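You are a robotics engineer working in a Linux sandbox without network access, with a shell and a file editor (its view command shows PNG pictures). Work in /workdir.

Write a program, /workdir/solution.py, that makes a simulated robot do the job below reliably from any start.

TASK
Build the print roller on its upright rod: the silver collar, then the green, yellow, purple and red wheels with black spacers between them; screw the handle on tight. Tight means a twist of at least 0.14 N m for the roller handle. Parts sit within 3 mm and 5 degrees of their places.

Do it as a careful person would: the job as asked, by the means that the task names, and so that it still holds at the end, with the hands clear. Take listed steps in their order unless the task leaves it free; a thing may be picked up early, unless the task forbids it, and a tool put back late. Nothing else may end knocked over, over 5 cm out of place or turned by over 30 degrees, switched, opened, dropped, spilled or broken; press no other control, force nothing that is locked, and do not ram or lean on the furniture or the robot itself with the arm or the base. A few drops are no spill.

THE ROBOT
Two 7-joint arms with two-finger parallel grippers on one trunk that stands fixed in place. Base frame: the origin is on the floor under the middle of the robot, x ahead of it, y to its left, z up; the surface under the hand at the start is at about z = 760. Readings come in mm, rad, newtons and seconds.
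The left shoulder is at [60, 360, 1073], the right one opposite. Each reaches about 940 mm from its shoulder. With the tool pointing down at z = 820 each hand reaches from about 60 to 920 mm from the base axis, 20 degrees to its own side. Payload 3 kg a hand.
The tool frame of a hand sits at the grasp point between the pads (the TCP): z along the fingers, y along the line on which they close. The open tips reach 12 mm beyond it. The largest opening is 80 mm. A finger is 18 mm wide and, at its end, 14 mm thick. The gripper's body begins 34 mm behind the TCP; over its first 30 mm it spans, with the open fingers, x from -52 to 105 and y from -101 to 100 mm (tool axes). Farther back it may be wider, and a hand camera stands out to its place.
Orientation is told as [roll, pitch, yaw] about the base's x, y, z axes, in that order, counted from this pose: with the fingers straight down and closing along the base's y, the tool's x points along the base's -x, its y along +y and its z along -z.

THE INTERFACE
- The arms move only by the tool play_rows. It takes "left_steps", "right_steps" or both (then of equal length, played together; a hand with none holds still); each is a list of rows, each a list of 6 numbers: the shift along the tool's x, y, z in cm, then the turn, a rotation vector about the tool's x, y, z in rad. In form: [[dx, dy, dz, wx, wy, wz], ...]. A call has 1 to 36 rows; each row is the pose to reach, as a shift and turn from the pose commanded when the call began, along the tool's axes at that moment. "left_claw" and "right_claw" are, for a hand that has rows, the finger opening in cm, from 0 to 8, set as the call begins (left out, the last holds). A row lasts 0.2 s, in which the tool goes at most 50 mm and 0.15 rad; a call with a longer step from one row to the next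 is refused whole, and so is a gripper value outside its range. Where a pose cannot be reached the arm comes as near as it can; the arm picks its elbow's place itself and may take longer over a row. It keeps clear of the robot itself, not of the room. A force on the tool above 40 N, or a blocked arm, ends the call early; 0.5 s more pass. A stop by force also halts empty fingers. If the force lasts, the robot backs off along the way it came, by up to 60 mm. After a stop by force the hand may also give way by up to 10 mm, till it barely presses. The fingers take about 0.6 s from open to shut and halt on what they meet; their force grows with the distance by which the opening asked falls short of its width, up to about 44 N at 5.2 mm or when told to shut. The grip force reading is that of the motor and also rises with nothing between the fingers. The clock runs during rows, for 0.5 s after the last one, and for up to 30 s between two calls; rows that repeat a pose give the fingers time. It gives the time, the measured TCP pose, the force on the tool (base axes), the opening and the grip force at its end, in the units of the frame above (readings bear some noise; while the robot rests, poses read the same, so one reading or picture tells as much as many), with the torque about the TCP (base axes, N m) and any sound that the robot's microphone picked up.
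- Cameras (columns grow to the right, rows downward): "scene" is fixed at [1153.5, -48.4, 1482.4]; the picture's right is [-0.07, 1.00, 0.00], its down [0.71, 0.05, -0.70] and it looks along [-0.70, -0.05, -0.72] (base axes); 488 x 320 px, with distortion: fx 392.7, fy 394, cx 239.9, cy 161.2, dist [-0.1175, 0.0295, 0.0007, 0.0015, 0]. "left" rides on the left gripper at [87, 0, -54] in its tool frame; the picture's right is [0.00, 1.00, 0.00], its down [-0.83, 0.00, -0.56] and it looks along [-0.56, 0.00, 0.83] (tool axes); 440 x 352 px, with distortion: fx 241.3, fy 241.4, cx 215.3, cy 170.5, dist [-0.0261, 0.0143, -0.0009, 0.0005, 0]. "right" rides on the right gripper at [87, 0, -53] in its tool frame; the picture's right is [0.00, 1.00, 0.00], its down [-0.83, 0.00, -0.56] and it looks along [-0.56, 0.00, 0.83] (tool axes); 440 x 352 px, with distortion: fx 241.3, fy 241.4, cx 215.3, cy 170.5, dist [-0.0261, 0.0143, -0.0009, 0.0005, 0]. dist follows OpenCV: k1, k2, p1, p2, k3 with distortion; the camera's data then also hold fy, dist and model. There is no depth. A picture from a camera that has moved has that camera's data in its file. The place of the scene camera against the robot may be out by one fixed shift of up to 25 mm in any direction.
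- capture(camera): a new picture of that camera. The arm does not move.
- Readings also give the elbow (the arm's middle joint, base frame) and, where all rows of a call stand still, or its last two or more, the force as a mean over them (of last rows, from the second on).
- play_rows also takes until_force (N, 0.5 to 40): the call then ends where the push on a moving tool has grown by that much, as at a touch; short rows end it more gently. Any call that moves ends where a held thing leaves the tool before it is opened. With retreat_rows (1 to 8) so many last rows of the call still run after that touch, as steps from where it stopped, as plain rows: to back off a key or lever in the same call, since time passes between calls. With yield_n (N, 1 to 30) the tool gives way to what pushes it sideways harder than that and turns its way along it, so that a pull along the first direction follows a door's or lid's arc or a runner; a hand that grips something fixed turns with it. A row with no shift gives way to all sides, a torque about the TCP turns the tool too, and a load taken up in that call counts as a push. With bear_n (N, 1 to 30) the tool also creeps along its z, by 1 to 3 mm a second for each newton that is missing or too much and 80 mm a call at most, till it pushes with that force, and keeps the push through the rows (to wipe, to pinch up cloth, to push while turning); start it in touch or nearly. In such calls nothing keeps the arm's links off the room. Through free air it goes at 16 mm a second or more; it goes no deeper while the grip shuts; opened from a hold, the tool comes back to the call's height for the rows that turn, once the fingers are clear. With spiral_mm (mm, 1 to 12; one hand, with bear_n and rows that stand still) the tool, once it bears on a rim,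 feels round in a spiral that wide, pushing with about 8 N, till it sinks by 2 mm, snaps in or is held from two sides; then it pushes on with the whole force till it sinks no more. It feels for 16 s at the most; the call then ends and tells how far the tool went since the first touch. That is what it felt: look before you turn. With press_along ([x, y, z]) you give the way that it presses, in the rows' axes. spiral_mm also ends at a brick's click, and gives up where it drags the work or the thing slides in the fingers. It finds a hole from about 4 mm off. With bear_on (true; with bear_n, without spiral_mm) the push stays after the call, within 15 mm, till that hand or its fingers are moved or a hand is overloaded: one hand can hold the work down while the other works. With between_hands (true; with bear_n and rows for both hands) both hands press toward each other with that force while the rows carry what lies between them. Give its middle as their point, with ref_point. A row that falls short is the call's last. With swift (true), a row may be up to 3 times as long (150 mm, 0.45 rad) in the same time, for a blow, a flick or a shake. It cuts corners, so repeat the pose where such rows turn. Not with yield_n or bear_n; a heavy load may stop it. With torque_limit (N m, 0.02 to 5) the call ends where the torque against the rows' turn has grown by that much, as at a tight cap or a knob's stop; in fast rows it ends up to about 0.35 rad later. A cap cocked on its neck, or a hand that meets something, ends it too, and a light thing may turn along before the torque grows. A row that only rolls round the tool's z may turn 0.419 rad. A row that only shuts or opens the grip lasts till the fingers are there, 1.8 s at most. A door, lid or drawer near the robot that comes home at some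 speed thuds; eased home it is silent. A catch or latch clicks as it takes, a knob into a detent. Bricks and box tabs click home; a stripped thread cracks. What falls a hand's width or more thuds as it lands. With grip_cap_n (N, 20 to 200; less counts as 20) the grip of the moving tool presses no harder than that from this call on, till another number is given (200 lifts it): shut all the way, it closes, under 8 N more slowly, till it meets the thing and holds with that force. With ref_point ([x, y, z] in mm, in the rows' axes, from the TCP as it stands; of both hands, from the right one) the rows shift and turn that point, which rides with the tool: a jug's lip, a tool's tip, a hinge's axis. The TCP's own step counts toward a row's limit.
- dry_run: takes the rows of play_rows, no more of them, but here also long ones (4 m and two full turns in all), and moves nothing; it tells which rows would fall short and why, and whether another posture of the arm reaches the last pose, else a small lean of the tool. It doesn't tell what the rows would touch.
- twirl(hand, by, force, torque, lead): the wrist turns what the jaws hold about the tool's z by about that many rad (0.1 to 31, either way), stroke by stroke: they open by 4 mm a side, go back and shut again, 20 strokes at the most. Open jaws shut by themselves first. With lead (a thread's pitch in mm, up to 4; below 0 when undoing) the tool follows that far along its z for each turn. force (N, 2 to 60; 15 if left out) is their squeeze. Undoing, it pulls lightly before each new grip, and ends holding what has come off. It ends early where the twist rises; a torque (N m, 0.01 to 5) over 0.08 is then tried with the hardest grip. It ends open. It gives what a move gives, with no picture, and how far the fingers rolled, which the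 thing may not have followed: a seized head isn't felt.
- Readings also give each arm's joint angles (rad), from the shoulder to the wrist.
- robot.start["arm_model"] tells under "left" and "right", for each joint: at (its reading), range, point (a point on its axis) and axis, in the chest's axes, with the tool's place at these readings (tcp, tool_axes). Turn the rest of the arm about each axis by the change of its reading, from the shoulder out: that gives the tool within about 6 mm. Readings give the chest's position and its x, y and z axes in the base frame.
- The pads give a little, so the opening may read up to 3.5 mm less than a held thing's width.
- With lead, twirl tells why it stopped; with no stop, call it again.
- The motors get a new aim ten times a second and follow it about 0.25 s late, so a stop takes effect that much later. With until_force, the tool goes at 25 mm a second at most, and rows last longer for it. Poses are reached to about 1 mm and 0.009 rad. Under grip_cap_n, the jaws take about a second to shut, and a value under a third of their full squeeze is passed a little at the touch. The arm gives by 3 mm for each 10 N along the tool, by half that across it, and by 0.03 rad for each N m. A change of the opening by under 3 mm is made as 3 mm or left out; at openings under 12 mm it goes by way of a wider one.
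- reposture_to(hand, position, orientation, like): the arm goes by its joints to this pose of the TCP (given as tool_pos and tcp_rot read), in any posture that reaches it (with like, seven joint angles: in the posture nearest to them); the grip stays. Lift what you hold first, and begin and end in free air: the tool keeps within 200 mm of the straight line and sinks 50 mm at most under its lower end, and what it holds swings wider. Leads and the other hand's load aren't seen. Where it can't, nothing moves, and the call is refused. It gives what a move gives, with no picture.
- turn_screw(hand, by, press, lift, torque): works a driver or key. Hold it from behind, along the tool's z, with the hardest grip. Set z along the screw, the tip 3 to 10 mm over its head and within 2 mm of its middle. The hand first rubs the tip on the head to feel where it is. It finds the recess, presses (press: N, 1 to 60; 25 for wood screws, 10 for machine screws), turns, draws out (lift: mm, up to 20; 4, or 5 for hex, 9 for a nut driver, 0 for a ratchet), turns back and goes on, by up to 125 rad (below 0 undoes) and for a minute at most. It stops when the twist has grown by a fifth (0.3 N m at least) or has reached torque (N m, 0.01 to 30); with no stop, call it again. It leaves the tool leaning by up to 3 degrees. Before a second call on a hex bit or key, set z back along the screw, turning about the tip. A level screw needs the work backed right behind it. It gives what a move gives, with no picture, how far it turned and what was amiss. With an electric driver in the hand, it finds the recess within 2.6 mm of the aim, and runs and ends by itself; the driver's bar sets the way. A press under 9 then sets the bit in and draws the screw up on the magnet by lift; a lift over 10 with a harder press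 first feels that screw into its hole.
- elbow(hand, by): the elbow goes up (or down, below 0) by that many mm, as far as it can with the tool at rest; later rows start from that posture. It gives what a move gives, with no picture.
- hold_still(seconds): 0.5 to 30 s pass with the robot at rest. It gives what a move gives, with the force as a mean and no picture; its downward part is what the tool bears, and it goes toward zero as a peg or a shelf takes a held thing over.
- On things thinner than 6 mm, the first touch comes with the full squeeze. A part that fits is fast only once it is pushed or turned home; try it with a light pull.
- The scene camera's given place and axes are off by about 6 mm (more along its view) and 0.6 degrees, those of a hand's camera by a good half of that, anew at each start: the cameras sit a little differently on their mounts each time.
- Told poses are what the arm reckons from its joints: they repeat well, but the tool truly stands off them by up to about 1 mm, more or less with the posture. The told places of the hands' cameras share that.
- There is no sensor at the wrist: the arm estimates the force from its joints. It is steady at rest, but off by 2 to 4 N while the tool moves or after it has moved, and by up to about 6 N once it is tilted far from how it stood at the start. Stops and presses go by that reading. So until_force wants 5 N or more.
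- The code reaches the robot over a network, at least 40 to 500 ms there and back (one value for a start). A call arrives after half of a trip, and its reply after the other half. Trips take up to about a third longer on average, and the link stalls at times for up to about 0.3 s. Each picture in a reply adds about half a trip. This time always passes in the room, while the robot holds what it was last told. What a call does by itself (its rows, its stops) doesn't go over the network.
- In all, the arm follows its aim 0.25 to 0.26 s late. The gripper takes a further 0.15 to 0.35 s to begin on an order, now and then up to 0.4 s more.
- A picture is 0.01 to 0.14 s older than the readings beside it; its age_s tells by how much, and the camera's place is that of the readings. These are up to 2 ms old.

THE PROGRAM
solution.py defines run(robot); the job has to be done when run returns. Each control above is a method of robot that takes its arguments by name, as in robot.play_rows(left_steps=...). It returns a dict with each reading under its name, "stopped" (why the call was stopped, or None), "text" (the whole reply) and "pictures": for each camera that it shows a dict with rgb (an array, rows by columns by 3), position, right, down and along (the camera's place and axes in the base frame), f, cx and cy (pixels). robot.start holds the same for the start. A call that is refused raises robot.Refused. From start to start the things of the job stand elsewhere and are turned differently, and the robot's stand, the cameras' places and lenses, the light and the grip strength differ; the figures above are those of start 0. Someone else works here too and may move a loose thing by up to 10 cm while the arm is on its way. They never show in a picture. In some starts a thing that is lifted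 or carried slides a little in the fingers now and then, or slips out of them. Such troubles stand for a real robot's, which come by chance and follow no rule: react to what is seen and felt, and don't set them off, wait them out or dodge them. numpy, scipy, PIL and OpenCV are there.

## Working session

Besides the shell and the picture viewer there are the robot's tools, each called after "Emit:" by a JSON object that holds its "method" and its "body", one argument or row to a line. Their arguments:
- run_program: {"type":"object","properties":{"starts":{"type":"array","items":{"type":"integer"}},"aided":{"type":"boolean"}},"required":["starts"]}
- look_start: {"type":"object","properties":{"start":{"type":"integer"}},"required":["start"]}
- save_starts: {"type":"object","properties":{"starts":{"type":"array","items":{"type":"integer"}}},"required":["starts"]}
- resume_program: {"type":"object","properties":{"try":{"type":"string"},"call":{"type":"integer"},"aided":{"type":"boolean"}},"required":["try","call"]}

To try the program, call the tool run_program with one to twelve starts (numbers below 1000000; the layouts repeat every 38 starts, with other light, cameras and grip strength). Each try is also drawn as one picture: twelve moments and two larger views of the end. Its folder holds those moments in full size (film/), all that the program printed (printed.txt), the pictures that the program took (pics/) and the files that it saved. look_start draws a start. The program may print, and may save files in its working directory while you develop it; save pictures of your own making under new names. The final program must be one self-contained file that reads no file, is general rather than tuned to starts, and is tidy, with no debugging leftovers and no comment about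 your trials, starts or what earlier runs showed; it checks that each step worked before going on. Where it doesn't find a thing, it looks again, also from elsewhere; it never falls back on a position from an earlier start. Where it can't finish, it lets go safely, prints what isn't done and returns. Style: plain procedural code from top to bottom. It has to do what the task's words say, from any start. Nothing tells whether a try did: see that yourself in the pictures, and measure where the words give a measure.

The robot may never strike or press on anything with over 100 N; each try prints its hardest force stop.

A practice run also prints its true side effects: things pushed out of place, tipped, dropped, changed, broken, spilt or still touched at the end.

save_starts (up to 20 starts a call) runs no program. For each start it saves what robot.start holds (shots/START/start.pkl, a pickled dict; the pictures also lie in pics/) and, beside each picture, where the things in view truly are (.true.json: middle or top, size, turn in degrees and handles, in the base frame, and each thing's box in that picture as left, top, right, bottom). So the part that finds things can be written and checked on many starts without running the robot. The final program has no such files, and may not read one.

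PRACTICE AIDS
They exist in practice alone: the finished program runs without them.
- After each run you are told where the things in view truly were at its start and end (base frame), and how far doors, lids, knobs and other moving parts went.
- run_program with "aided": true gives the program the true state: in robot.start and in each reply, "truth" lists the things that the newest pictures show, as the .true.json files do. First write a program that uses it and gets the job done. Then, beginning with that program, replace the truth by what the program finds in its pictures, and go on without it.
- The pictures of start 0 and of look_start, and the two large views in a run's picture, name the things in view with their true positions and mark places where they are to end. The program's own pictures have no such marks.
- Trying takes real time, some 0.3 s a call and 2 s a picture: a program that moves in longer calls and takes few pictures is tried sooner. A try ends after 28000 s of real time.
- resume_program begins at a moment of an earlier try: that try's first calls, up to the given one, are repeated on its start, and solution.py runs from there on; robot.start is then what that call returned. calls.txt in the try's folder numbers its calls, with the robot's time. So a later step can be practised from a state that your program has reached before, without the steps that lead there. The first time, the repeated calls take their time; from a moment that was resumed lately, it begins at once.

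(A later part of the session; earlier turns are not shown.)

```bash
cd /workdir; cat src/35_find.py src/40_plan.py
```

```text
def colour_masks(rgb):
    hue, saturation, value = cv2.split(cv2.cvtColor(cv2.GaussianBlur(rgb, (0, 0), 0.7), cv2.COLOR_RGB2HSV))

    def tinted(middle, width, least, most=1.0):
        return (np.abs((hue - middle + 180) % 360 - 180) < width) & (saturation > least) & (saturation <= most)

    masks = {"green": tinted(140, 25, 0.45), "yellow": tinted(46, 15, 0.7), "purple": tinted(262, 28, 0.4),
             "red": tinted(0, 14, 0.55), "mat": tinted(196, 24, 0.55), "wood": tinted(32, 18, 0.24, 0.76),
             "collar": (saturation < 0.25) & (value > 0.16),
             "paper": (saturation < 0.25) & (value > 0.55 * np.median(value)),
             "spacer": (value < 0.45) & (saturation * value < 0.09) & (value < 0.7 * np.median(value))}
    return {kind: mask.astype(np.float32) for kind, mask in masks.items()}


def look(hand):
    """Take a picture with a hand's camera; what its fingers hide is marked."""
    picture = state["robot"].capture(camera=hand)["pictures"][hand]
    if "mount" not in state[hand] and state[hand]["gap"] > 75:
        calibrate(hand, picture)
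    view = view_of(hand, picture)
    view["masks"] = colour_masks(view["rgb"])
    for finger in np.split(finger_points(state[hand]["gap"], state[hand]["gap"]), 2):
        cover(view, pose_of(hand)[:3] + finger @ state[hand]["axes"].T)
    if state.get("board"):
        mark_handle_wood(view)
    return view


def mark_handle_wood(view):
    """The handle's wood is a little redder than the board's."""
    rgb, wood = cv2.GaussianBlur(view["rgb"], (0, 0), 1.2) + 0.01, view["masks"]["wood"]
    redness, points = np.log(rgb[..., 0] / rgb[..., 1]), grid(state["board"][0], BOARD_HALF, 4)
    on_board = from_above(view, redness, points, BOARD)[from_above(view, wood * view["open"], points, BOARD) > 0.9]
    plain = np.median(on_board) if len(on_board) > 300 else 0.1
    for name, least in (("redder", 0.0), ("handle", 0.6)):
        view["masks"][name] = np.float32(wood * np.clip((redness - plain) / 0.06, least, 1))


def roller_shape(built):
    """The holder, the rod and what is on it, with heights counted from the rod's top."""
    sections = [(HOLDER_RADIUS, BOARD, HOLDER_TOP), (13, HOLDER_TOP, FLANGE_TOP - 5), (17, FLANGE_TOP - 5, FLANGE_TOP)]
    for kind in built:
        sections.append((SHAPE[kind][0][0], sections[-1][2], sections[-1][2] + SIZE[kind][1]))
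    sections.append((4, sections[-1][2], max(ROD_TOP, sections[-1][2] + 1)))
    return [(radius, 0, low - ROD_TOP, high - ROD_TOP) for radius, low, high in sections]


def without_roller(view):
    view = {**view, "open": view["open"].copy()}
    for radius, _, low, high in roller_shape(state["built"]):
        ring = state["rod"] + (radius + 1.5) * np.array([heading(angle) for angle in np.arange(0, 6.3, 0.3)])
        cover(view, np.vstack([ring + low * UP, ring + high * UP]))
    return view


def grid(centre, half, cell=CELL):
    """Level points in rows along x and columns along y."""
    return np.moveaxis(np.mgrid[-half[0]:half[0]:cell, -half[1]:half[1]:cell], 0, -1) + centre[:2]


def from_above(view, image, points, height):
    return sample(image, project(view, np.dstack([points, np.full(points.shape[:2], height)])))


def bare_mat(views, points, height):
    """Where any picture shows the mat, and where any shows the place at all."""
    seen = np.array([from_above(view, view["open"], points, height) > 0.99 for view in views])
    mat = np.array([from_above(view, view["masks"]["mat"], points, height) > 0.5 for view in views])
    return (seen & mat).any(0), seen.any(0)


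def table_top(mat):
    """The outline of the mat, filled."""
    mat = cv2.morphologyEx(mat.astype(np.uint8), cv2.MORPH_OPEN, np.ones((4, 4)))
    return cv2.fillConvexPoly(np.zeros_like(mat), cv2.convexHull(cv2.findNonZero(mat)), 1) if mat.any() else mat


def find_board(views):
    """The middle of the work board and its turn, or None."""
    points = grid(np.array([650.0, 0.0]), (450, 600), 3)
    mat, seen = bare_mat(views, points, BOARD)
    solid = cv2.morphologyEx(table_top(mat) * (seen & ~mat), cv2.MORPH_OPEN,
                             cv2.getStructuringElement(cv2.MORPH_ELLIPSE, (27, 27)))
    for contour in cv2.findContours(solid, cv2.RETR_EXTERNAL, cv2.CHAIN_APPROX_SIMPLE)[0]:
        middle, size, turn = cv2.minAreaRect(points[contour[:, 0, 1], contour[:, 0, 0]].astype(np.float32))
        if np.abs(np.sort(size) - 2 * BOARD_HALF).max() < 40:
            return fit_board(views, np.array(middle), wrap(2 * np.radians(turn + 90 * (size[0] > size[1]))) / 2, 8.0)
    return None


def fit_board(views, middle, turn, shift):
    corners = np.array([[1, 1, 0], [1, -1, 0], [-1, -1, 0], [-1, 1, 0]]) * np.r_[BOARD_HALF, 0]
    points, tangents = straight_edges(corners[[[0, 1], [1, 2], [2, 3], [3, 0]]], 40)

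    def score(changes, fine):
        turned = Rotation.from_rotvec((turn + changes[:, 2:]) * UP).as_matrix().transpose(0, 2, 1)
        moved = points @ turned + np.c_[middle + changes[:, :2], np.full(len(changes), BOARD)][:, None]
        return sum(edge_score(view, moved, tangents @ turned, np.ones(moved.shape[:2]), fine) for view in views)

    change, _ = search(score, np.array([shift, shift, shift / 400]))
    return middle + change[:2], turn + change[2]


def find_rod(views):
    """The rod's top, from the outline of the holder and the rod near one of the board's long edges."""
    middle, turn = state["board"]
    fits = [fit(views, roller_shape([]), np.r_[middle, ROD_TOP] + side * ROD_OFFSET * heading(turn), UP, 4.0, rounds=2)
            for side in (1, -1)]
    top, _, score = max(fits, key=lambda found: found[2])
    return top if score > 0.3 else None


def measure_rod(view, shift):
    """Place the rod by its tip in a picture from above it. Tells whether the tip was seen."""
    tip, _, score = fit([view], [(3.3, 0, -0.1, 0), (4.0, 0, -1.1, -1)], state["rod"], UP, shift, colour="collar", rounds=3)
    if score > 0.4:
        state["rod"] = tip
    return score > 0.4


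def beyond_board(points):
    """How far points lie outside the board's edges, along its short and its long side, and these two directions."""
    middle, turn = state["board"]
    ways = np.array([heading(turn), heading(turn + np.pi / 2)])
    local = (points[..., :2] - middle) @ ways[:, :2].T
    return np.abs(local) - BOARD_HALF, np.sign(local)[..., None] * ways


def at_rest(kind, place):
    """Centre and axis of a disc at a place: flat on the board, flat on the table or leaning on the board's edge."""
    radius, _, _, half = SHAPE[kind][0]
    outside, ways = beyond_board(place)
    tilts = np.linspace(np.arcsin((BOARD - TABLE) / (1.0 * radius)), np.arcsin((BOARD - TABLE) / (2 * radius)), 20)
    offsets = ((BOARD - TABLE) / np.sin(tilts) - radius) * np.cos(tilts) + half * np.sin(tilts)
    if not 0 < outside.max() < offsets[-1]:
        return np.r_[place[:2], (BOARD if outside.max() <= 0 else TABLE) + half], UP
    tilt = np.interp(outside.max(), offsets, tilts)
    return (np.r_[place[:2], TABLE + radius * np.sin(tilt) + half * np.cos(tilt)],
            UP * np.cos(tilt) + ways[outside.argmax()] * np.sin(tilt))


def judged(view, kind, centre, axis, edges):
    """A fitted part, scored by its edges and by how much of it has its colour."""
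    core = [(0.7 * radius, 0, 0.85 * low, 0.85 * high) for radius, _, low, high in SHAPE[kind]]
    pixels = project(view, outline(core, centre[None], axis[None], view["eye"])[0])
    seen = sample(view["open"], pixels)
    colour = (sample(view["masks"][kind], pixels) * seen).sum() / max(seen.sum(), 1)
    return {"kind": kind, "centre": centre, "axis": axis, "score": edges * min(1.0, colour / 0.85) ** 2,
            "seen": seen.mean(), "range": np.linalg.norm(view["eye"] - centre)}


def raised(view, point, height):
    """The point on the same line of sight that lies so high over the board or the table."""
    height += BOARD if beyond_board(point)[0].max() < 0 else TABLE
    return point + (view["eye"] - point) * (height - point[2]) / (view["eye"][2] - point[2])


def fit_on_rim(view, kind, centre):
    """Fit a disc that stands on its rim."""
    centre = raised(view, centre, SHAPE[kind][0][0])
    fits = [fit([view], SHAPE[kind], centre, heading(yaw), 3.0, 0.0, (0.35, 0.0)) for yaw in np.arange(4) * np.pi / 4]
    return judged(view, kind, *max(fits, key=lambda found: found[2]))


def fit_handle(view, centre, axis):
    """Fit the handle near a place: standing, or lying either way along a direction."""
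    shape, height = SHAPE["handle"], np.interp(beyond_board(centre)[0].max(), [0, 25], [BOARD + 14, TABLE + 15])
    fits = [fit([view], shape, raised(view, centre, SIZE["handle"][1] / 2), UP, 6.0, colour="handle", rounds=3)]
    if axis[2] < 0.9:
        fits += [fit([view], shape, np.r_[centre[:2], height], unit(way * axis * [1, 1, 0] - 0.06 * UP), 4.0, 2.0,
                     (0.08, 0.04), "handle", rounds=2) for way in (1, -1)]
    return max((judged(view, "handle", *found) for found in fits), key=lambda part: part["score"])


def fit_disc(view, kind, centre):
    """Fit a disc near a place: flat, leaning on the board's edge or standing on its rim."""
    centre = fit([view], SHAPE[kind], *at_rest(kind, centre), 3.0)[0]
    outside, ways = beyond_board(centre)
    poses = [at_rest(kind, centre + by * ways[outside.argmax()]) for by in (-3, 0, 3)]
    fits = [fit([view], SHAPE[kind], np.r_[centre[:2], height], np.array(axis), 1.5, 0.7, [0.06 * (axis[2] < 1)] * 2)
            for height, *axis in {(place[2], *axis) for place, axis in poses}]
    part = judged(view, kind, *max(fits, key=lambda found: found[2]))
    if part["score"] < 0.55:
        standing = fit_on_rim(view, kind, part["centre"])
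        if standing["score"] > max(0.52, part["score"] + 0.1):
            return standing
    return part


def peaks(response, least, apart, most=5):
    response = response.copy()
    for _ in range(most):
        place = np.unravel_index(response.argmax(), response.shape)
        if response[place] < least:
            return
        yield place
        cv2.circle(response, (int(place[1]), int(place[0])), int(apart / CELL), 0.0, -1)


def mean_over(image, kernel):
    return cv2.filter2D(image, -1, kernel.astype(np.float32) / kernel.sum())


def area_seen(view):
    """The part of the work area that a picture shows, and where in it the table is."""
    left, top, width, height = cv2.boundingRect((from_above(view, view["open"], state["area"], BOARD) > 0) * state["on_table"])
    window = np.s_[top:top + height + 1, left:left + width + 1]
    return state["area"][window], state["on_table"][window]


def offsets_within(distance):
    return grid(np.zeros(2), [CELL * (distance // CELL + 0.5)] * 2) + CELL / 2


def disc(radius):
    return np.uint8(np.linalg.norm(offsets_within(radius), axis=2) <= radius)


def on_area(image, points):
    """The values at level points of a map of the work area."""
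    return sample(image, (points - state["area"][0, 0])[..., ::-1] / CELL)


def disc_guesses(view, kind, points, on_table):
    radius, length = SHAPE[kind][0][0], SIZE[kind][1]
    distance = np.linalg.norm(offsets_within(radius + 10), axis=2)
    mask = from_above(view, view["masks"][kind] * view["open"], points, BOARD + length / 2)
    inside = mean_over(mask, (distance > 5) & (distance < radius - 2))
    around = mean_over(mask, (distance > radius + 4) & (distance < radius + 10))
    response = (inside - 0.6 * around) * (inside > 0.55) * on_table
    return [(np.r_[points[place], BOARD], UP) for place in peaks(response, 0.42, radius)]


def handle_guesses(view, points, on_table):
    """Places and directions of bars of redder wood."""
    mask = from_above(view, view["masks"]["redder"] * view["open"], points, BOARD + 12)
    angles, responses = np.linspace(0, np.pi, 18, endpoint=False), []
    for angle in angles:
        u, v = (offsets_within(52) @ heading(angle + turn)[:2] for turn in (0, np.pi / 2))
        halves = [mean_over(mask, (np.abs(u - side) < 17) & (np.abs(v) < 10)) for side in (-17, 17)]
        sides = mean_over(mask, (np.abs(u) < 30) & (np.abs(np.abs(v) - 19) < 4))
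        ends = mean_over(mask, (np.abs(np.abs(u) - 45) < 6) & (np.abs(v) < 10))
        responses.append(np.minimum(*halves) - 0.6 * sides - 0.4 * ends)
    responses = np.array(responses) * on_table
    return [(np.r_[points[place], BOARD + 12], heading(angles[responses[:, place[0], place[1]].argmax()]))
            for place in peaks(responses.max(0), 0.3, 45, 3)]


def spine(part):
    """Points along a part's axis that its radius sweeps."""
    return part["centre"] + np.outer(np.linspace(-28, 28, 9) if part["kind"] == "handle" else 0, part["axis"])


def distance_to(part, points):
    """How far points lie from a part's side, seen from above."""
    return np.linalg.norm(points[:, None, :2] - spine(part)[:, :2], axis=2).min(1) - SIZE[part["kind"]][0]


def clearly_seen(part):
    return part["score"] > (0.28 if part["kind"] == "handle" else 0.52)


def note_parts(view):
    """Bring the list of loose parts up to date with a picture."""
    view = without_roller(view)
    area, wanted = area_seen(view), ORDER[len(state["built"]):]
    guesses = [(kind, *guess) for kind in SIZE if kind in wanted
               for guess in (handle_guesses(view, *area) if kind == "handle" else disc_guesses(view, kind, *area))]
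    for part in state["parts"]:
        now = judged(view, part["kind"], part["centre"], part["axis"], 1.0)
        if now["seen"] > 0.6:
            part["score"] *= 0.85 if now["score"] > 0.4 and now["range"] > 220 else 0.2
            if part["kind"] == "handle" or now["range"] < 220:
                guesses.append((part["kind"], part["centre"], part["axis"]))
    found = [fit_handle(view, centre, axis) if kind == "handle" else fit_disc(view, kind, centre)
             for kind, centre, axis in guesses]
    found = [part for part in found if part["seen"] > 0.5]
    parts = []
    for part in sorted(state["parts"] + found, key=lambda part: -part["score"]):
        missing = wanted.count(part["kind"]) > [other["kind"] for other in parts].count(part["kind"])
        apart = all(distance_to(other, spine(part)).min() > 0.5 * SIZE[part["kind"]][0] for other in parts)
        if apart and part["score"] > (0.2 if missing else 0.58):
            parts.append(part)
            if clearly_seen(part):
                near = distance_to(part, state["area"].reshape(-1, 2)) < 18
                state["clutter"][near.reshape(state["on_table"].shape)] = 0
    state["parts"] = parts


def standing_things(view, off_board):
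    """Where on the table a picture shows something other than the mat or a plain sheet of paper."""
    seen, mat, white = (from_above(view, mask, state["area"], TABLE)
                        for mask in (view["open"], view["masks"]["mat"], view["masks"]["paper"]))
    covered = np.uint8(off_board & (seen > 0.99) & (mat < 0.5))
    solid = cv2.morphologyEx(covered * (white < 0.5), cv2.MORPH_OPEN, disc(6))
< truncated lines 298-334 >
...24), 5)])
    return np.vstack([one, one * [1, -1, 1]])


BODY = np.vstack([box_points((-21, 21), (-102, 102), (-70, -34), 10),
                  box_points((-31, 31), (-102, 102), (-125, -75), 12),
                  box_points((-52, -28), (-16, 16), (-78, -41)),
                  box_points((73, 106), (-15, 15), (-83, -48)),
                  box_points((25, 75), (-5, 5), (-92, -70))])
# Balls (x, y, z, radius) that fill the arm: behind the hand in the tool's frame, and about the wrist
# with x along the forearm and y toward the side on which its housing stands out.
NECK_BALLS = np.array([(0, y, -135, 34) for y in (-62, 62)] + [(0, 0, z, 50) for z in range(-135, -280, -25)])
WRIST_BALLS = np.array([(0, -25, 0, 55), (0, 5, 0, 53), (0, 35, 0, 53), (0, 62, 0, 52), (0, 85, 0, 50),
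                        (-40, 85, 0, 46), (-80, 85, 0, 42), (-120, 80, 0, 40), (-160, 70, 0, 42), (-200, 40, 0, 50),
                        (-240, 0, 0, 60)])


def arm_balls(hand, pose):
    """Balls that hold the wrist and the forearm at a pose, wherever the arm is likely to put its elbow."""
    axes = tool_axes(*pose[3:])
    along, flange = axes[:, 2], pose[:3] - 207 * axes[:, 2]
    ahead = heading(bearing(hand, flange))
    balls = [np.c_[pose[:3] + NECK_BALLS[:, :3] @ axes.T, NECK_BALLS[:, 3]]]
    for swing in (-0.45, 0.0, 0.45):
        forearm = ahead
        for _ in range(2):
            side = unit(np.cross(along, forearm + 0.3 * ahead))
            wrist = flange - 88 * np.cross(side, along)
            span, arm = np.linalg.norm(wrist - shoulder(hand)), unit(wrist - shoulder(hand))
            bend = 0.21 + np.arccos(min(1.0, (span ** 2 + 393 ** 2 - 327 ** 2) / (2 * span * 393)))
            forearm = np.cos(bend) * arm + np.sin(bend) * ([np.sin(swing), np.cos(swing)] @ square_to(arm))
        balls += [np.c_[wrist + WRIST_BALLS[:, :2] @ [forearm, SIDE[hand] * side], WRIST_BALLS[:, 3]],
                  np.r_[(wrist + flange) / 2, 55]]
    return np.vstack(balls)


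def extent(part):
    """How far a part reaches below, and above, its middle."""
    radius, length = SIZE[part["kind"]]
    upright = min(1.0, abs(part["axis"][2]))
    return length / 2 * upright + radius * np.sqrt(1 - upright ** 2)


def width_of(kind, axis):
    """What the fingers span of a part whose axis is given in the tool's frame."""
    return SIZE[kind][1] if abs(axis[1]) > 0.7 else 2 * SIZE[kind][0]


def room_around(point, without, built, shrink=0):
    """Everything near a point, as layers: a height, the level distances to what is that high, and whether it is sure.

    Pictures overstate the size of the other things on the table: their topmost layer is only a doubtful one,
    and they may be shrunk by some mm.
    """
    corner = np.round(point[:2]) - 400
    points = grid(corner + 400, (400, 400), 1)
    others = (on_area(cv2.erode(state["clutter"], disc(shrink)), points) > 0.5) * CLUTTER_TOPS
    heights = np.where(beyond_board(points)[0].max(2) < 0, BOARD, TABLE)
    heights = np.float32(np.maximum(heights, others[..., :-1].max(2)))
    posts = [(state["rod"], radius + 2 * (ROD_TOP + high > HOLDER_TOP), ROD_TOP + high)
             for radius, _, _, high in roller_shape(built)]
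    posts += [(place, SIZE[part["kind"]][0] + 3 * (part["kind"] == "handle"), part["centre"][2] + extent(part) + 1)
              for part in state["parts"] if part is not without for place in spine(part)]
    for place, radius, top in sorted(posts, key=lambda post: post[2]):
        cv2.circle(heights, np.round(place[1::-1] - corner[::-1]).astype(int), round(radius),
                   BOARD + 5 * np.ceil((top - BOARD - 1.5) / 5), -1)
    layers = [(top, heights < top, True) for top in np.unique(heights)]
    layers.append((CLUTTER_TOPS[-1], others[..., -1] == 0, False))
    return corner, [(top, cv2.distanceTransform(np.uint8(free), cv2.DIST_L2, 5), sure) for top, free, sure in layers]


def distances(room, points):
    """For each layer: how far the points lie beside it and above it, whether it is the ground, and whether it is sure."""
    corner, layers = room
    i, j = np.clip(np.round(points[:, :2] - corner).astype(int), 0, 799).T
    return [(distance[i, j] - 1, points[:, 2] - top, top <= BOARD, sure) for top, distance, sure in layers]


def free_radius(room, points):
    """The least level distance of the points from what stands on the board or the table."""
    return min(beside.min() for beside, _, ground, sure in distances(room, points) if sure and not ground)


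def clearance(room, hand, pose, fingers):
    """The least distance of hand and arm from the things about; the finger tips may skim table and board."""
    axes, balls = tool_axes(*pose[3:]), arm_balls(hand, pose)
    gaps = [np.maximum(beside, above * (skim if ground else 1) if sure else np.maximum(above, 4.5 + above / 8)).min()
            for points, skim in ((fingers, 12), (BODY, 1.5))
            for beside, above, ground, sure in distances(room, pose[:3] + points @ axes.T)]
    gaps += [(np.hypot(beside, np.maximum(above, 0)) - balls[:, 3]).min() - 3
             for beside, above, _, _ in distances(room, balls)]
    return min(gaps)


def pad_contact(part, pose):
    """The length of the part's axis that lies between the pads."""
    length = SIZE[part["kind"]][1]
    line = part["centre"] + np.linspace(-0.45, 0.45, 40)[:, None] * length * part["axis"]
    x, _, z = ((line - pose[:3]) @ tool_axes(*pose[3:])).T
    return 0.9 * length * np.mean((np.abs(x) < 8.5) & (z > -5) & (z < 11.5))


def upright_pitch(axis):
    """The pitch at which a held part stands upright, from its axis in the tool's frame; pi if there is none."""
    return np.arctan2(axis[0], -axis[2]) if abs(axis[1]) < 0.7 else np.pi


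def ready_for_rod(axis):
    return abs(upright_pitch(axis) - LEAN) < 0.25


def tip_depth(pitch):
    return 12 * np.cos(pitch) + 9 * abs(np.sin(pitch))


def grip_poses(part):
    """Poses in which the pads lie on opposite sides of a part."""
    centre, axis = part["centre"], part["axis"]
    if part["kind"] == "handle" and axis[2] < 0.9:
        toward_tip = np.arctan2(-axis[1], -axis[0])
        ways = [(toward_tip, STANDING_PITCH - np.arccos(axis[2]), along) for along in (12, 20)]
        ways += [(toward_tip + quarter * np.pi / 2, pitch, along) for quarter in range(4) for pitch in PITCHES[1:]
                 for along in ([0] if quarter % 2 else [-12, 0, 12])]
        return [np.r_[centre[:2] + along * axis[:2], level + tip_depth(pitch), yaw, pitch]
                for yaw, pitch, along in ways for level in {centre[2] - 11, max(centre[2] - 11, BOARD + 1.5)}]
    lowest = max(centre[2] - 9, centre[2] - extent(part) + 1.2, TABLE + 1.2)
    if part["kind"] == "handle":
        lowest = centre[2] + 8
    return [np.r_[centre[:2] + aside * heading(yaw)[:2], level + tip_depth(pitch), yaw, pitch]
            for yaw in YAWS if abs(heading(yaw + np.pi / 2) @ axis) < 0.25
            for pitch in PITCHES for level in {lowest, max(lowest, BOARD + 1.2)}
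            for aside in ([0] if axis[2] > 0.99 else [-4, 0, 4])]


def middle_yaw(hand, point):
    """The yaw at which the wrist is in the middle of its travel."""
    return bearing(hand, point) - SIDE[hand] * 0.8


def reachable_yaw(hand, pose):
    """The pose with its yaw counted the way round that suits the wrist, or None if the arm cannot take it."""
    middle = middle_yaw(hand, pose)
    pose = np.r_[pose[:3], middle + wrap(pose[3] - middle), pose[4]]
    return pose if abs(pose[3] - middle) < 2.5 and spare_reach(hand, pose) > 8 else None


def ease(hand, pose):
    """How well a pose suits an arm; where it already hovers counts for it, where it has failed against it."""
    def near(other, distance, angle):
        return np.linalg.norm(other[:2] - pose[:2]) < distance and np.abs(other[3:] - pose[3:]).max() < angle

    failures = sum(other == hand and near(tried, 10, 0.25) for other, tried in state["failed"])
    return (min(spare_reach(hand, pose), 60) / 15 + np.tanh(SIDE[hand] * pose[1] / 80)
            - abs(pose[3] - outward_yaw(hand, pose)) + 3 * near(pose_of(hand), 15, 0.2) - 10 * failures)


def grip_merit(pose, part):
    """How well a grip suits the part and what is to follow."""
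    axis = part["axis"] @ tool_axes(*pose[3:])
    onward = 8 - 12 * abs(upright_pitch(axis) - LEAN) if ready_for_rod(axis) else 0.0
    if part["kind"] == "handle" and abs(upright_pitch(axis) - STANDING_PITCH) < 0.01:
        onward = 12 - abs((pose[:3] - part["centre"]) @ part["axis"] - 12) / 3
    return onward + min(pad_contact(part, pose), 8) - 12 * min(abs(axis[1]), 0.4)


def ranked(poses, merit):
    """The poses that either arm can take, as (merit, hand, pose), the best first."""
    choices = [(hand, reachable_yaw(hand, pose)) for pose in poses for hand in SIDE]
    choices = [(merit(pose) + ease(hand, pose), hand, pose) for hand, pose in choices if pose is not None]
    return sorted(choices, key=lambda choice: -choice[0])


def clear_merit(clear):
    return 6 * np.log(np.clip(clear, 0.1, 14)) - 8 * (clear < 3)


def plan_grip(part, room):
    """The best way to take a part: a dict, or None."""
    poses, best = [pose for pose in grip_poses(part) if pad_contact(part, pose) > 3.5], None
    for merit, hand, pose in ranked(poses, lambda pose: grip_merit(pose, part)):
        if best and merit + clear_merit(14) + 4 < best["score"]:
            break
        width = width_of(part["kind"], part["axis"] @ tool_axes(*pose[3:]))
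        for opening in {min(80, width + 20), width + 10}:
            clear = clearance(room, hand, pose, finger_points(width, opening))
            score = merit + clear_merit(clear) + (opening - width) / 5
            if clear > 1 and (best is None or score > best["score"]):
                best = {"part": part, "hand": hand, "pose": pose, "opening": opening, "clear": clear, "score": score}
    return best


def clear_of(plan):
    return plan["clear"] if plan else 0.0


def drag_ends(part, room):
    """Level places a short way off to which a part can slide, the most open first."""
    ends = []
    for shift in [length * heading(yaw) for length in (30, 50, 80) for yaw in YAWS[::2]]:
        centre, axis = part["centre"] + shift, part["axis"]
        if part["kind"] != "handle":
            centre, axis = at_rest(part["kind"], centre)
        moved = {**part, "centre": centre, "axis": axis}
        path = np.vstack([spine(moved) - back * shift for back in np.linspace(0, 0.8, 9)])
        slides = centre[2] < part["centre"][2] + 1 and abs(extent(moved) - SIZE[part["kind"]][1] / 2) < 0.1
        if (slides or part["kind"] == "handle") and free_radius(room, path) > SIZE[part["kind"]][0] + 3:
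            openness = min(free_radius(room, spine(moved)), 70) + 0.3 * np.linalg.norm((centre - state["rod"])[:2])
            ends.append((openness - 0.2 * np.linalg.norm(shift), moved))
    return [moved for _, moved in sorted(ends, key=lambda end: -end[0]) if well_on_table(moved["centre"])]


def press_pose(part, yaw, pitch):
    """The pose in which the edge of the shut fingers touches the middle of a part's top."""
    axis, edge = part["axis"], heading(yaw + np.pi / 2)
    top = extent(part) * UP
    if axis[2] > 0.3:
        top = axis * SIZE[part["kind"]][1] / 2 + 12 * edge * np.clip(6 * edge @ axis, -1, 1)
    return np.r_[part["centre"] + top - tool_axes(yaw, pitch) @ [-9, 0, 12], yaw, pitch]


def plan_drag(part, room):
    """The best way to drag a part, with the shut fingers on its top, to where it can be gripped."""
    poses = [press_pose(part, yaw, pitch) for yaw in YAWS for pitch in DRAG_PITCHES]
    shut, apart, starts = finger_points(0, 0), finger_points(40, 40), []
    for merit, hand, pose in ranked(poses, lambda pose: 0.0):
        clear = min(clearance(room, hand, pose, shut), clearance(room, hand, shifted(pose, HOVER * UP), apart))
        if clear > 3:
            starts.append((merit, hand, pose, clear))
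    for moved in drag_ends(part, room)[:12] if starts else []:
        shift, plans = moved["centre"] - part["centre"], []
        for merit, hand, pose, clear in starts:
            later = [shifted(pose, shift * [along, along, 1]) for along in (0.3, 0.6, 1.0)]
            clear = min(clear, *(clearance(room, hand, step, shut) for step in later))
            if clear > 3 and spare_reach(hand, later[-1]) > 8:
                plans.append({"part": part, "hand": hand, "pose": pose, "opening": 40, "clear": clear,
                              "score": merit + clear_merit(clear), "moved": moved})
        if plans and clear_of(plan_grip(moved, room)) > 3.5:
            return max(plans, key=lambda plan: plan["score"])
    return None


def plan_take(parts, shrinks):
    """How to grip one of these parts or, where none has room for that, how to drag one out first; or None."""
    for shrink in shrinks:
        rooms = [(part, room_around(part["centre"], part, state["built"], shrink)) for part in parts]
        plans = [plan_grip(*room) for room in rooms]
        if not any(plans) or (max(map(clear_of, plans)) < 3 and not shrink):
            drags = [plan_drag(*room) for room in rooms]
            plans = drags if any(drags) else plans
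        if any(plans):
            return max(filter(None, plans), key=lambda plan: plan["score"])
    return None


def sideways_yaw(hand, point):
    """The yaw at which a nearly level hand points across the table, as its wrist allows."""
    return bearing(hand, point) + SIDE[hand] * 2.3


def plan_rest(hand, held, pitch):
    """The pose in which a held part rests on the freest spot of the board; a lying handle's bore faces outward."""
    (middle, turn), kind = state["board"], held["kind"]
    room = room_around(middle, None, state["built"])
    axis, width = tool_axes(0, pitch) @ held["axis"], width_of(kind, held["axis"])
    height, fingers, choices = BOARD + extent({"kind": kind, "axis": axis}), finger_points(width, width + 20), []
    for x, y in grid(np.zeros(2), BOARD_HALF - 50, 20).reshape(-1, 2):
        spot = np.r_[middle, height] + x * heading(turn) + y * heading(turn + np.pi / 2)
        yaw = sideways_yaw(hand, spot) if pitch > 1 else outward_yaw(hand, spot)
        if axis[2] < 0.7:
            aside = wrap(SIDE[hand] * 0.5 - np.arctan2(-axis[1], -axis[0]))
            yaw = middle_yaw(hand, spot) + np.clip(aside, -2.3, 2.3)
        pose = np.r_[spot - tool_axes(yaw, pitch) @ held["offset"], yaw, pitch]
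        pose = pose if pitch > 1 else reachable_yaw(hand, pose)
        if pose is not None and spare_reach(hand, pose) > 15:
            free = free_radius(room, spot[None])
            clear = clearance(room, hand, shifted(pose, 5 * UP), fingers)
            handy = -0.15 * abs(spot[1] - SIDE[hand] * 200) - 0.1 * abs(x)
            choices.append((min(free, 130) + 3 * min(free, 50) + 8 * min(clear, 15) + handy, pose))
    if not choices:
        raise Stuck("no spot on the board can be reached")
    return max(choices, key=lambda choice: choice[0])[1]
```

```bash
cd /workdir; cat src/50_main.py
```

```text
# ---------------------------------------------------------------- looking round

def viewpoint(hand, place, height):
    """The pose from which a hand's camera looks straight down on a place."""
    yaw = outward_yaw(hand, place)
    return np.r_[place[:2] + 48 * heading(yaw)[:2], height, yaw, LEAN]


def look_from(hand, place, height=TRAVEL):
    make_ready(hand)
    travel(hand, within_reach(hand, viewpoint(hand, place, height)), max(height, TRAVEL), claw=80)
    return look(hand)


def nearer_hand(place):
    return "left" if place[1] > 0 else "right"


def survey_spots(stage):
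    """Hands and places for looking over the table; each stage uses others."""
    spots = [[(-20, 90), (-20, 300)], [(-110, 180), (-60, 430), (110, 380), (90, 120)], [(30, 220), (-120, 40)]][stage]
    return [(hand, state["board"][0] + [x, SIDE[hand] * y]) for hand in SIDE for x, y in spots]


def survey():
    """Find the board, the rod, the loose parts and the other things on the table."""
    views = []
    for x, y in ((600, 200), (700, 120), (500, 300)):
        views += [look_from(hand, np.array([x, SIDE[hand] * y]), TRAVEL + 110) for hand in SIDE]
        state["board"] = find_board(views)
        state["rod"] = find_rod(views) if state["board"] else None
        if state["rod"] is not None:
            break
    else:
        raise Stuck("the work board with the rod was not found")
    for hand in (nearer_hand(state["rod"]), OTHER[nearer_hand(state["rod"])]):
        if measure_rod(look_from(hand, state["rod"], ROD_TOP + 26), 4.0):
            break
    else:
        raise Stuck("the tip of the rod was not found")
    middle, turn = state["board"]
    state["board"] = (state["rod"] - np.sign((state["rod"][:2] - middle) @ heading(turn)[:2]) * ROD_OFFSET * heading(turn))[:2], turn
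    close_views = [look_from(*spot) for spot in survey_spots(0)]
    note_table(views + close_views)
    for view in close_views:
        note_parts(view)


def look_for(kind):
    """The loose parts of a kind; the table is searched till one is clearly seen."""
    for spot in [*survey_spots(0), *survey_spots(1), *survey_spots(2), None]:
        parts = [part for part in state["parts"] if part["kind"] == kind and (clearly_seen(part) or not spot)]
        if parts:
            return parts
        if spot:
            note_parts(look_from(*spot))
    raise Stuck(f"the {name_of(kind)} was not found")


def name_of(kind):
    return kind if kind in ("collar", "spacer", "handle") else kind + " wheel"


# ---------------------------------------------------------------- handling the parts

def holds(hand, kind, axis=UP):
    return -5 < state[hand]["gap"] - width_of(kind, axis) < 3


def measure_held(hand, held, view):
    """Find how a part sits in the fingers now, as its offset and axis in the tool's frame."""
    tcp, axes, kind = pose_of(hand)[:3], state[hand]["axes"], held["kind"]
    shape = WHEEL_FACE if kind in WHEELS else SHAPE[kind]
    unmoved, slid = (fit([view], shape, tcp + axes @ held["offset"], axes @ held["axis"], shift, rise, (tilt, tilt),
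                         kind if kind == "handle" else None, rounds=3)
                     for shift, rise, tilt in ((1.5, 0.8, 0.03), (4.0, 3.0, 0.2)))
    centre, axis, score = slid if slid[2] > unmoved[2] + 0.05 else unmoved
    if score > 0.25:
        held.update(offset=(centre - tcp) @ axes, axis=axis @ axes)
    return score > 0.25


def choose_plan(kind, near):
    """How to take a loose part of a kind: the one nearest to a place, if that is given."""
    parts = look_for(kind)
    if near is not None:
        parts = [min(parts, key=lambda part: np.linalg.norm(part["centre"] - near))]
    plan = plan_take(parts, (0, 5, 12, 40))
    if plan is None:
        raise Stuck(f"there is no room to grip the {name_of(kind)}")
    return plan


def drag(hand, pose, part, moved):
    """Press the shut fingers on a part's top and draw it along to its new place, unless they slip off it."""
    set_jaws(hand, 0)
    if not (settle(hand, shifted(pose, 15 * UP), 1.2) and slide(hand, -24 * UP, step=5, until_force=6)):
        return
    shift = moved["centre"] - part["centre"]
    count = int(np.linalg.norm(shift) / 15) + 1
    for _ in range(count):
        slide(hand, shift * [1, 1, 0] / count, step=3, bear_n=8, press_along=(-state[hand]["axes"][2]).tolist())
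        if pose_of(hand)[2] < pose[2] + shift[2] - 5:
            return
    part.update(moved)


def pinch(hand, pose, part, opening):
    """Grip a part and lift it. Gives how it sits in the fingers, or None."""
    kind = part["kind"]
    if abs(state[hand]["gap"] - opening) > 3:
        set_jaws(hand, opening)
    if settle(hand, shifted(pose, 25 * UP), 1.0):
        slide(hand, pose[:3] - pose_of(hand)[:3], step=12, until_force=7)
    if np.linalg.norm(pose[:3] - pose_of(hand)[:3]) > 3:
        return None
    set_jaws(hand, 0)
    offset, axis = np.array([part["centre"] - pose_of(hand)[:3], part["axis"]]) @ state[hand]["axes"]
    if holds(hand, kind, axis):
        slide(hand, 40 * UP)
    if not holds(hand, kind, axis):
        set_jaws(hand, opening)
        return None
    if kind != "handle" and axis[2] > 0:
        axis = -axis
    held = {"kind": kind, "offset": offset * [1, 0, 1], "axis": unit(axis * [1, abs(axis[1]) > 0.7, 1])}
    state["parts"] = [other for other in state["parts"] if other is not part]
    state[hand]["held"] = held
    measure_held(hand, held, look(hand))
    return held


def hover_over(kind, near):
    """Hover over a loose part and look, till the plan for taking it holds good from there. Gives that plan."""
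    plan = choose_plan(kind, near)
    for count in range(10):
        hand, centre, above = plan["hand"], plan["part"]["centre"], shifted(plan["pose"], HOVER * UP)
        make_ready(hand)
        if travel(hand, above, claw=plan["opening"]):
            state["failed"].append((hand, plan["pose"]))
            park(hand)
            plan = choose_plan(kind, near)
            continue
        note_parts(look(hand))
        before, plan = plan, choose_plan(kind, near if count < 2 else centre)
        if count >= 2 and np.linalg.norm(plan["part"]["centre"] - centre) < 5:
            plan = {**before, "part": plan["part"], "pose": shifted(before["pose"], plan["part"]["centre"] - centre)}
        change = shifted(plan["pose"], HOVER * UP) - pose_of(hand)
        if plan["hand"] == hand and np.linalg.norm(change[:3]) < 15 and np.abs(change[3:]).max() < 0.3:
            return plan
    raise Stuck(f"no hand could get over the {name_of(kind)}")


def take(kind, near=None):
    """Lift a loose part of this kind. Gives the hand and how the part sits in it."""
    for _ in range(8):
        plan = hover_over(kind, near)
        hand, pose, part = plan["hand"], plan["pose"], plan["part"]
        if "moved" in plan:
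            drag(hand, pose, part, plan["moved"])
        elif pinch(hand, pose, part, plan["opening"]):
            return hand, state[hand]["held"]
        state["failed"].append((hand, pose))
        slide(hand, (pose[2] + HOVER - pose_of(hand)[2]) * UP)
        near = None if near is None else part["centre"]
    raise Stuck(f"the {name_of(kind)} could not be picked up")


def turn_sideways(hand, pose, height):
    """Go to a pose with nearly level fingers; the wrist gets there by way of an upright hand."""
    over = np.r_[pose[:2] + 60 * heading(pose[3])[:2], height]
    return (travel(hand, within_reach(hand, np.r_[over, pose[3] - SIDE[hand], 0.0]), height)
            or move(hand, within_reach(hand, np.r_[over, pose[3], LEAN]), np.r_[pose[:2], height, pose[3:]], pose))


def withdraw(hand):
    """Open the fingers and take them clear of what they held."""
    set_jaws(hand, state[hand]["gap"] + 22)
    state[hand]["held"] = None
    here = pose_of(hand)
    if here[4] < 1:
        slide(hand, 45 * UP)
    else:
        back = np.r_[here[:2] + 70 * heading(here[3])[:2], here[2] + 8, here[3:]]
        high = np.r_[back[:2], TRAVEL + 70]
        move(hand, back, np.r_[high, here[3:]], within_reach(hand, np.r_[high, here[3], LEAN]),
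             within_reach(hand, np.r_[high, here[3] - SIDE[hand], 0.0]))


def set_down(hand, held):
    """Put a part on a free spot of the board: upright if the hand can, else lying and pointing a handier way."""
    kind, pitch = held["kind"], upright_pitch(held["axis"])
    if kind != "handle":
        pitch = np.clip(pitch, PITCHES[-1], 1.5 * LEAN)
    else:
        pitch = min(pitch, STANDING_PITCH + 0.05) if 0 < pitch < STANDING_PITCH + 0.15 else pose_of(hand)[4]
    pose = plan_rest(hand, held, pitch)
    above = shifted(pose, 20 * UP)
    stopped = turn_sideways(hand, above, TRAVEL + 60) if pitch > 1 else travel(hand, above, TRAVEL + 45)
    if holds(hand, kind, held["axis"]):
        slide(hand, (pose[2] - 6 - pose_of(hand)[2]) * UP, step=6 if not stopped else 12, until_force=6)
        axes = state[hand]["axes"]
        centre, axis = pose_of(hand)[:3] + axes @ held["offset"], axes @ held["axis"]
        part = {"kind": kind, "axis": UP if axis[2] > 0.8 else axis, "score": 0.6}
        state["parts"].append({**part, "centre": np.r_[centre[:2], BOARD + extent(part)]})
    withdraw(hand)


def stack_top():
    return FLANGE_TOP + sum(SIZE[kind][1] for kind in state["built"])


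def put_on_rod(hand, held):
    """Lower a held part over the rod's tip and let it go. Tells whether it went on."""
    kind = held["kind"]
    half = SIZE[kind][1] / 2
    height = ROD_TOP + 16 + half
    for aim in [(0, 0), (0, 0), (2, 0), (-2, 0), (0, 2), (0, -2), (2, 2), (-2, -2), (2, -2), (-2, 2)]:
        travel(hand, viewpoint(hand, state["rod"], height + 20 * (kind == "handle")), height + 25)
        if not holds(hand, kind):
            state[hand]["held"] = None
            return False
        view = look(hand)
        if not (measure_rod(view, 2.0) and measure_held(hand, held, view)):
            height += 5
            continue
        yaw, pitch = pose_of(hand)[3], upright_pitch(held["axis"])
        if not ready_for_rod(held["axis"]):
            break
        pitch = pitch if abs(pitch - LEAN) > (0.03 if kind == "handle" else 0.08) else LEAN
        bore = tool_axes(yaw, pitch) @ (held["offset"] - (half if kind == "handle" else 0) * held["axis"])
        bore[2] -= 0 if kind == "handle" else half
        touching = np.r_[state["rod"] + np.r_[aim, 0] - bore, yaw, pitch]
        if move(hand, shifted(touching, 12 * UP)) or not settle(hand, shifted(touching, 6 * UP)):
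            continue
        lowest = max(ROD_TOP - 30, stack_top() + 16, touching[2] - (ROD_TOP - stack_top()) + 1)
        slide(hand, (lowest - pose_of(hand)[2]) * UP, step=5, until_force=6)
        if not holds(hand, kind) or pose_of(hand)[2] < touching[2] - 3.5:
            withdraw(hand)
            return True
    set_down(hand, held)
    return False


def tops_the_stack(hand, kind):
    """Look down on the roller. Gives the middle of this part if it is the top one, else None."""
    seat = np.r_[state["rod"][:2], stack_top() + SIZE[kind][1] / 2 + 6 * (kind == "handle")]
    view = look_from(hand, state["rod"], max(ROD_TOP + 26, seat[2] + 60))
    centre, _, score = fit([view], SHAPE[kind], seat, UP, 2.0, 6.0, rounds=3)
    if kind == "handle":
        return centre if score > 0.3 and np.linalg.norm(centre - seat) < 12 else None
    ring = project(view, seat + SIZE[kind][1] / 2 * UP + 11 * np.array([heading(angle) for angle in np.arange(0, 6.3, 0.2)]))
    shares = {other: sample(view["masks"][other], ring).mean() for other in [kind] + state["built"][-1:]}
    return centre if shares[kind] > 0.4 and shares[kind] >= max(shares.values()) and centre[2] < seat[2] + 25 else None


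def clear_the_way():
    """Move the discs that the growing stack would shut in to a freer spot."""
    shut_in = []
    for part in state["parts"]:
        if part["kind"] != "handle" and clearly_seen(part):
            below = ORDER[:len(ORDER) - 1 - ORDER[::-1].index(part["kind"])]
            later = clear_of(plan_grip(part, room_around(part["centre"], part, below)))
            if later < 3.5 and clear_of(plan_take([part], (0, 5))) > later + 1.4:
                shut_in.append(part)
    for part in shut_in:
        set_down(*take(part["kind"], part["centre"]))


def add(kind):
    """Bring a part of this kind onto the rod."""
    state["failed"] = []
    for _ in range(8):
        hand, held = take(kind)
        if not ready_for_rod(held["axis"]):
            set_down(hand, held)
        elif put_on_rod(hand, held) and tops_the_stack(hand, kind) is not None:
            return
    raise Stuck(f"the {name_of(kind)} would not go on the rod")


# ---------------------------------------------------------------- screwing the handle on

def hold_roller(hand):
    """Grip the roller's lower handle between the holder and the flange, so that the rod cannot turn."""
    for _ in range(3):
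        yaw = sideways_yaw(hand, state["rod"])
        grip = np.r_[state["rod"][:2] + 2 * heading(yaw)[:2], (HOLDER_TOP + FLANGE_TOP) / 2 - 1.5, yaw, np.radians(82)]
        set_jaws(hand, 50)
        if not turn_sideways(hand, shifted(grip, 70 * heading(yaw)), TRAVEL + 70):
            settle(hand, shifted(grip, 35 * heading(yaw)))
            slide(hand, grip[:3] - pose_of(hand)[:3], step=10, until_force=8)
            if np.linalg.norm(grip[:3] - pose_of(hand)[:3]) > 2:
                slide(hand, grip[:3] - pose_of(hand)[:3], step=10, until_force=8)
            if np.linalg.norm(grip[:3] - pose_of(hand)[:3]) < 4:
                set_jaws(hand, 0)
                if holds(hand, "handle"):
                    return
        withdraw(hand)
    raise Stuck("the roller could not be held")


def handle_middle(hand):
    """Where the handle stands on the rod, seen from above."""
    for height in (1062, 1080):
        travel(hand, viewpoint(hand, state["rod"], height), TRAVEL + 70, claw=80)
        centre, _, score = fit([look(hand)], SHAPE["handle"], state["rod"] + 26 * UP, UP, 3.0, 4.0, rounds=4)
        if score > 0.3:
            return centre
    raise Stuck("the handle is not on the rod")


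def twist_between(hand):
    """The twist about the rod that the two hands feel against each other."""
    return (state["reply"][hand + "_wrist_torque"][2] - state["reply"][OTHER[hand] + "_wrist_torque"][2]) / 2


def stroke_handle(hand, start, longest, turned):
    """Turn the handle by one stroke, in a grip that slips before the thread takes harm. Gives the angle and the twist."""
    if not settle(hand, start, 1.1):
        raise Stuck("the hand cannot reach the handle")
    set_jaws(hand, 0, grip_cap_n=26)
    if not holds(hand, "handle"):
        raise Stuck("the handle is not between the fingers")
    free = turned < FREE_TURN - 0.3
    angle = min(longest, FREE_TURN - turned) if free else 1.25
    goal = start - [0, 0, THREAD_LEAD * angle / (2 * np.pi) + 0.3, angle, 0]
    move(hand, goal, turn=0.12 if free else 0.06, torque_limit=0.45 if free else 0.3)
    twists = []
    for _ in range(0 if free else 2):
        move(hand, pose_of(hand) - [0, 0, 0, 0.15, 0])
        twists.append(twist_between(hand))
    angle = start[3] - pose_of(hand)[3]
    set_jaws(hand, 44)
    return angle, max(twists) - twist_between(hand) if twists else 0.0


def turn_till_tight(hand, middle, turned):
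    """Turn the handle in strokes till it is tight. Gives the angle turned in all and the last twist."""
    place, facing = middle + 18 * UP, bearing(hand, middle)
    for pitch, first, last in ((0.0, 1.5, -3.1), (-LEAN / 2, 1.2, -1.2), (-LEAN, 1.0, -1.0)):
        start, end = (np.r_[place, facing + yaw, pitch] for yaw in sorted(SIDE[hand] * np.array([first, last]))[::-1])
        if min(spare_reach(hand, shifted(pose, up * UP)) for pose in (start, end) for up in (0, 40)) > 12:
            break
    aside = np.r_[place[:2] - 160 * heading(facing)[:2], TRAVEL + 75]
    over = shifted(start, 40 * UP)
    way_in = np.r_[aside, pose_of(hand)[3:]], np.r_[aside, facing, pitch], np.r_[over[:3], facing, pitch], over
    if move(hand, *way_in, claw=44):
        raise Stuck("the hand cannot reach the handle")
    most = max(turned, FREE_TURN) + 2 * np.pi
    for _ in range(40):
        angle, twist = stroke_handle(hand, start, start[3] - end[3], turned)
        turned += angle
        if twist > TIGHT or turned > most:
            break
    move(hand, np.r_[pose_of(hand)[:3], facing, pitch], np.r_[over[:3], facing, pitch], np.r_[aside, facing, pitch])
    return turned, twist


def screw_handle():
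    """Hold the roller with one hand and screw the handle down with the other."""
    turner = nearer_hand(state["rod"])
    make_ready(OTHER[turner])
    hold_roller(OTHER[turner])
    loose, turned = handle_middle(turner), 0.0
    for _ in range(3):
        turned, twist = turn_till_tight(turner, loose, turned)
        height = handle_middle(turner)[2]
        if twist > TIGHT and height < max(loose[2] - 2, stack_top() - SIZE["handle"][1] / 2 + 3.5):
            park(turner)
            withdraw(OTHER[turner])
            return twist
    raise Stuck("the handle did not go tight on the wheels")


def let_go():
    """Leave whatever a hand holds at rest, and take both hands away."""
    for hand in sorted(SIDE, key=lambda hand: -pose_of(hand)[2]):
        if state[hand].get("held"):
            set_down(hand, state[hand]["held"])
        elif pose_of(hand)[2] < TRAVEL + 40:
            withdraw(hand)
        park(hand)


def run(robot):
    state.clear()
    state.update(robot=robot, arms=robot.start["arm_model"], chest=robot.start["chest position"], built=[], parts=[],
                 failed=[])
    take_readings(robot.start)
    try:
        survey()
        clear_the_way()
        for kind in ORDER:
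            add(kind)
            state["built"].append(kind)
        twist = screw_handle()
        print(f"Done: the roller is built and its handle is tightened to about {twist:.2f} N m.")
    except Exception as trouble:
        left = [f"put on the {name_of(kind)}" for kind in ORDER[len(state["built"]):]] + ["screw the handle tight"]
        print(f"Stopped: {trouble}. Not done: {', '.join(left)}.")
    try:
        let_go()
    except (Stuck, robot.Refused) as trouble:
        print(f"The hands could not be taken clear: {trouble}.")
```

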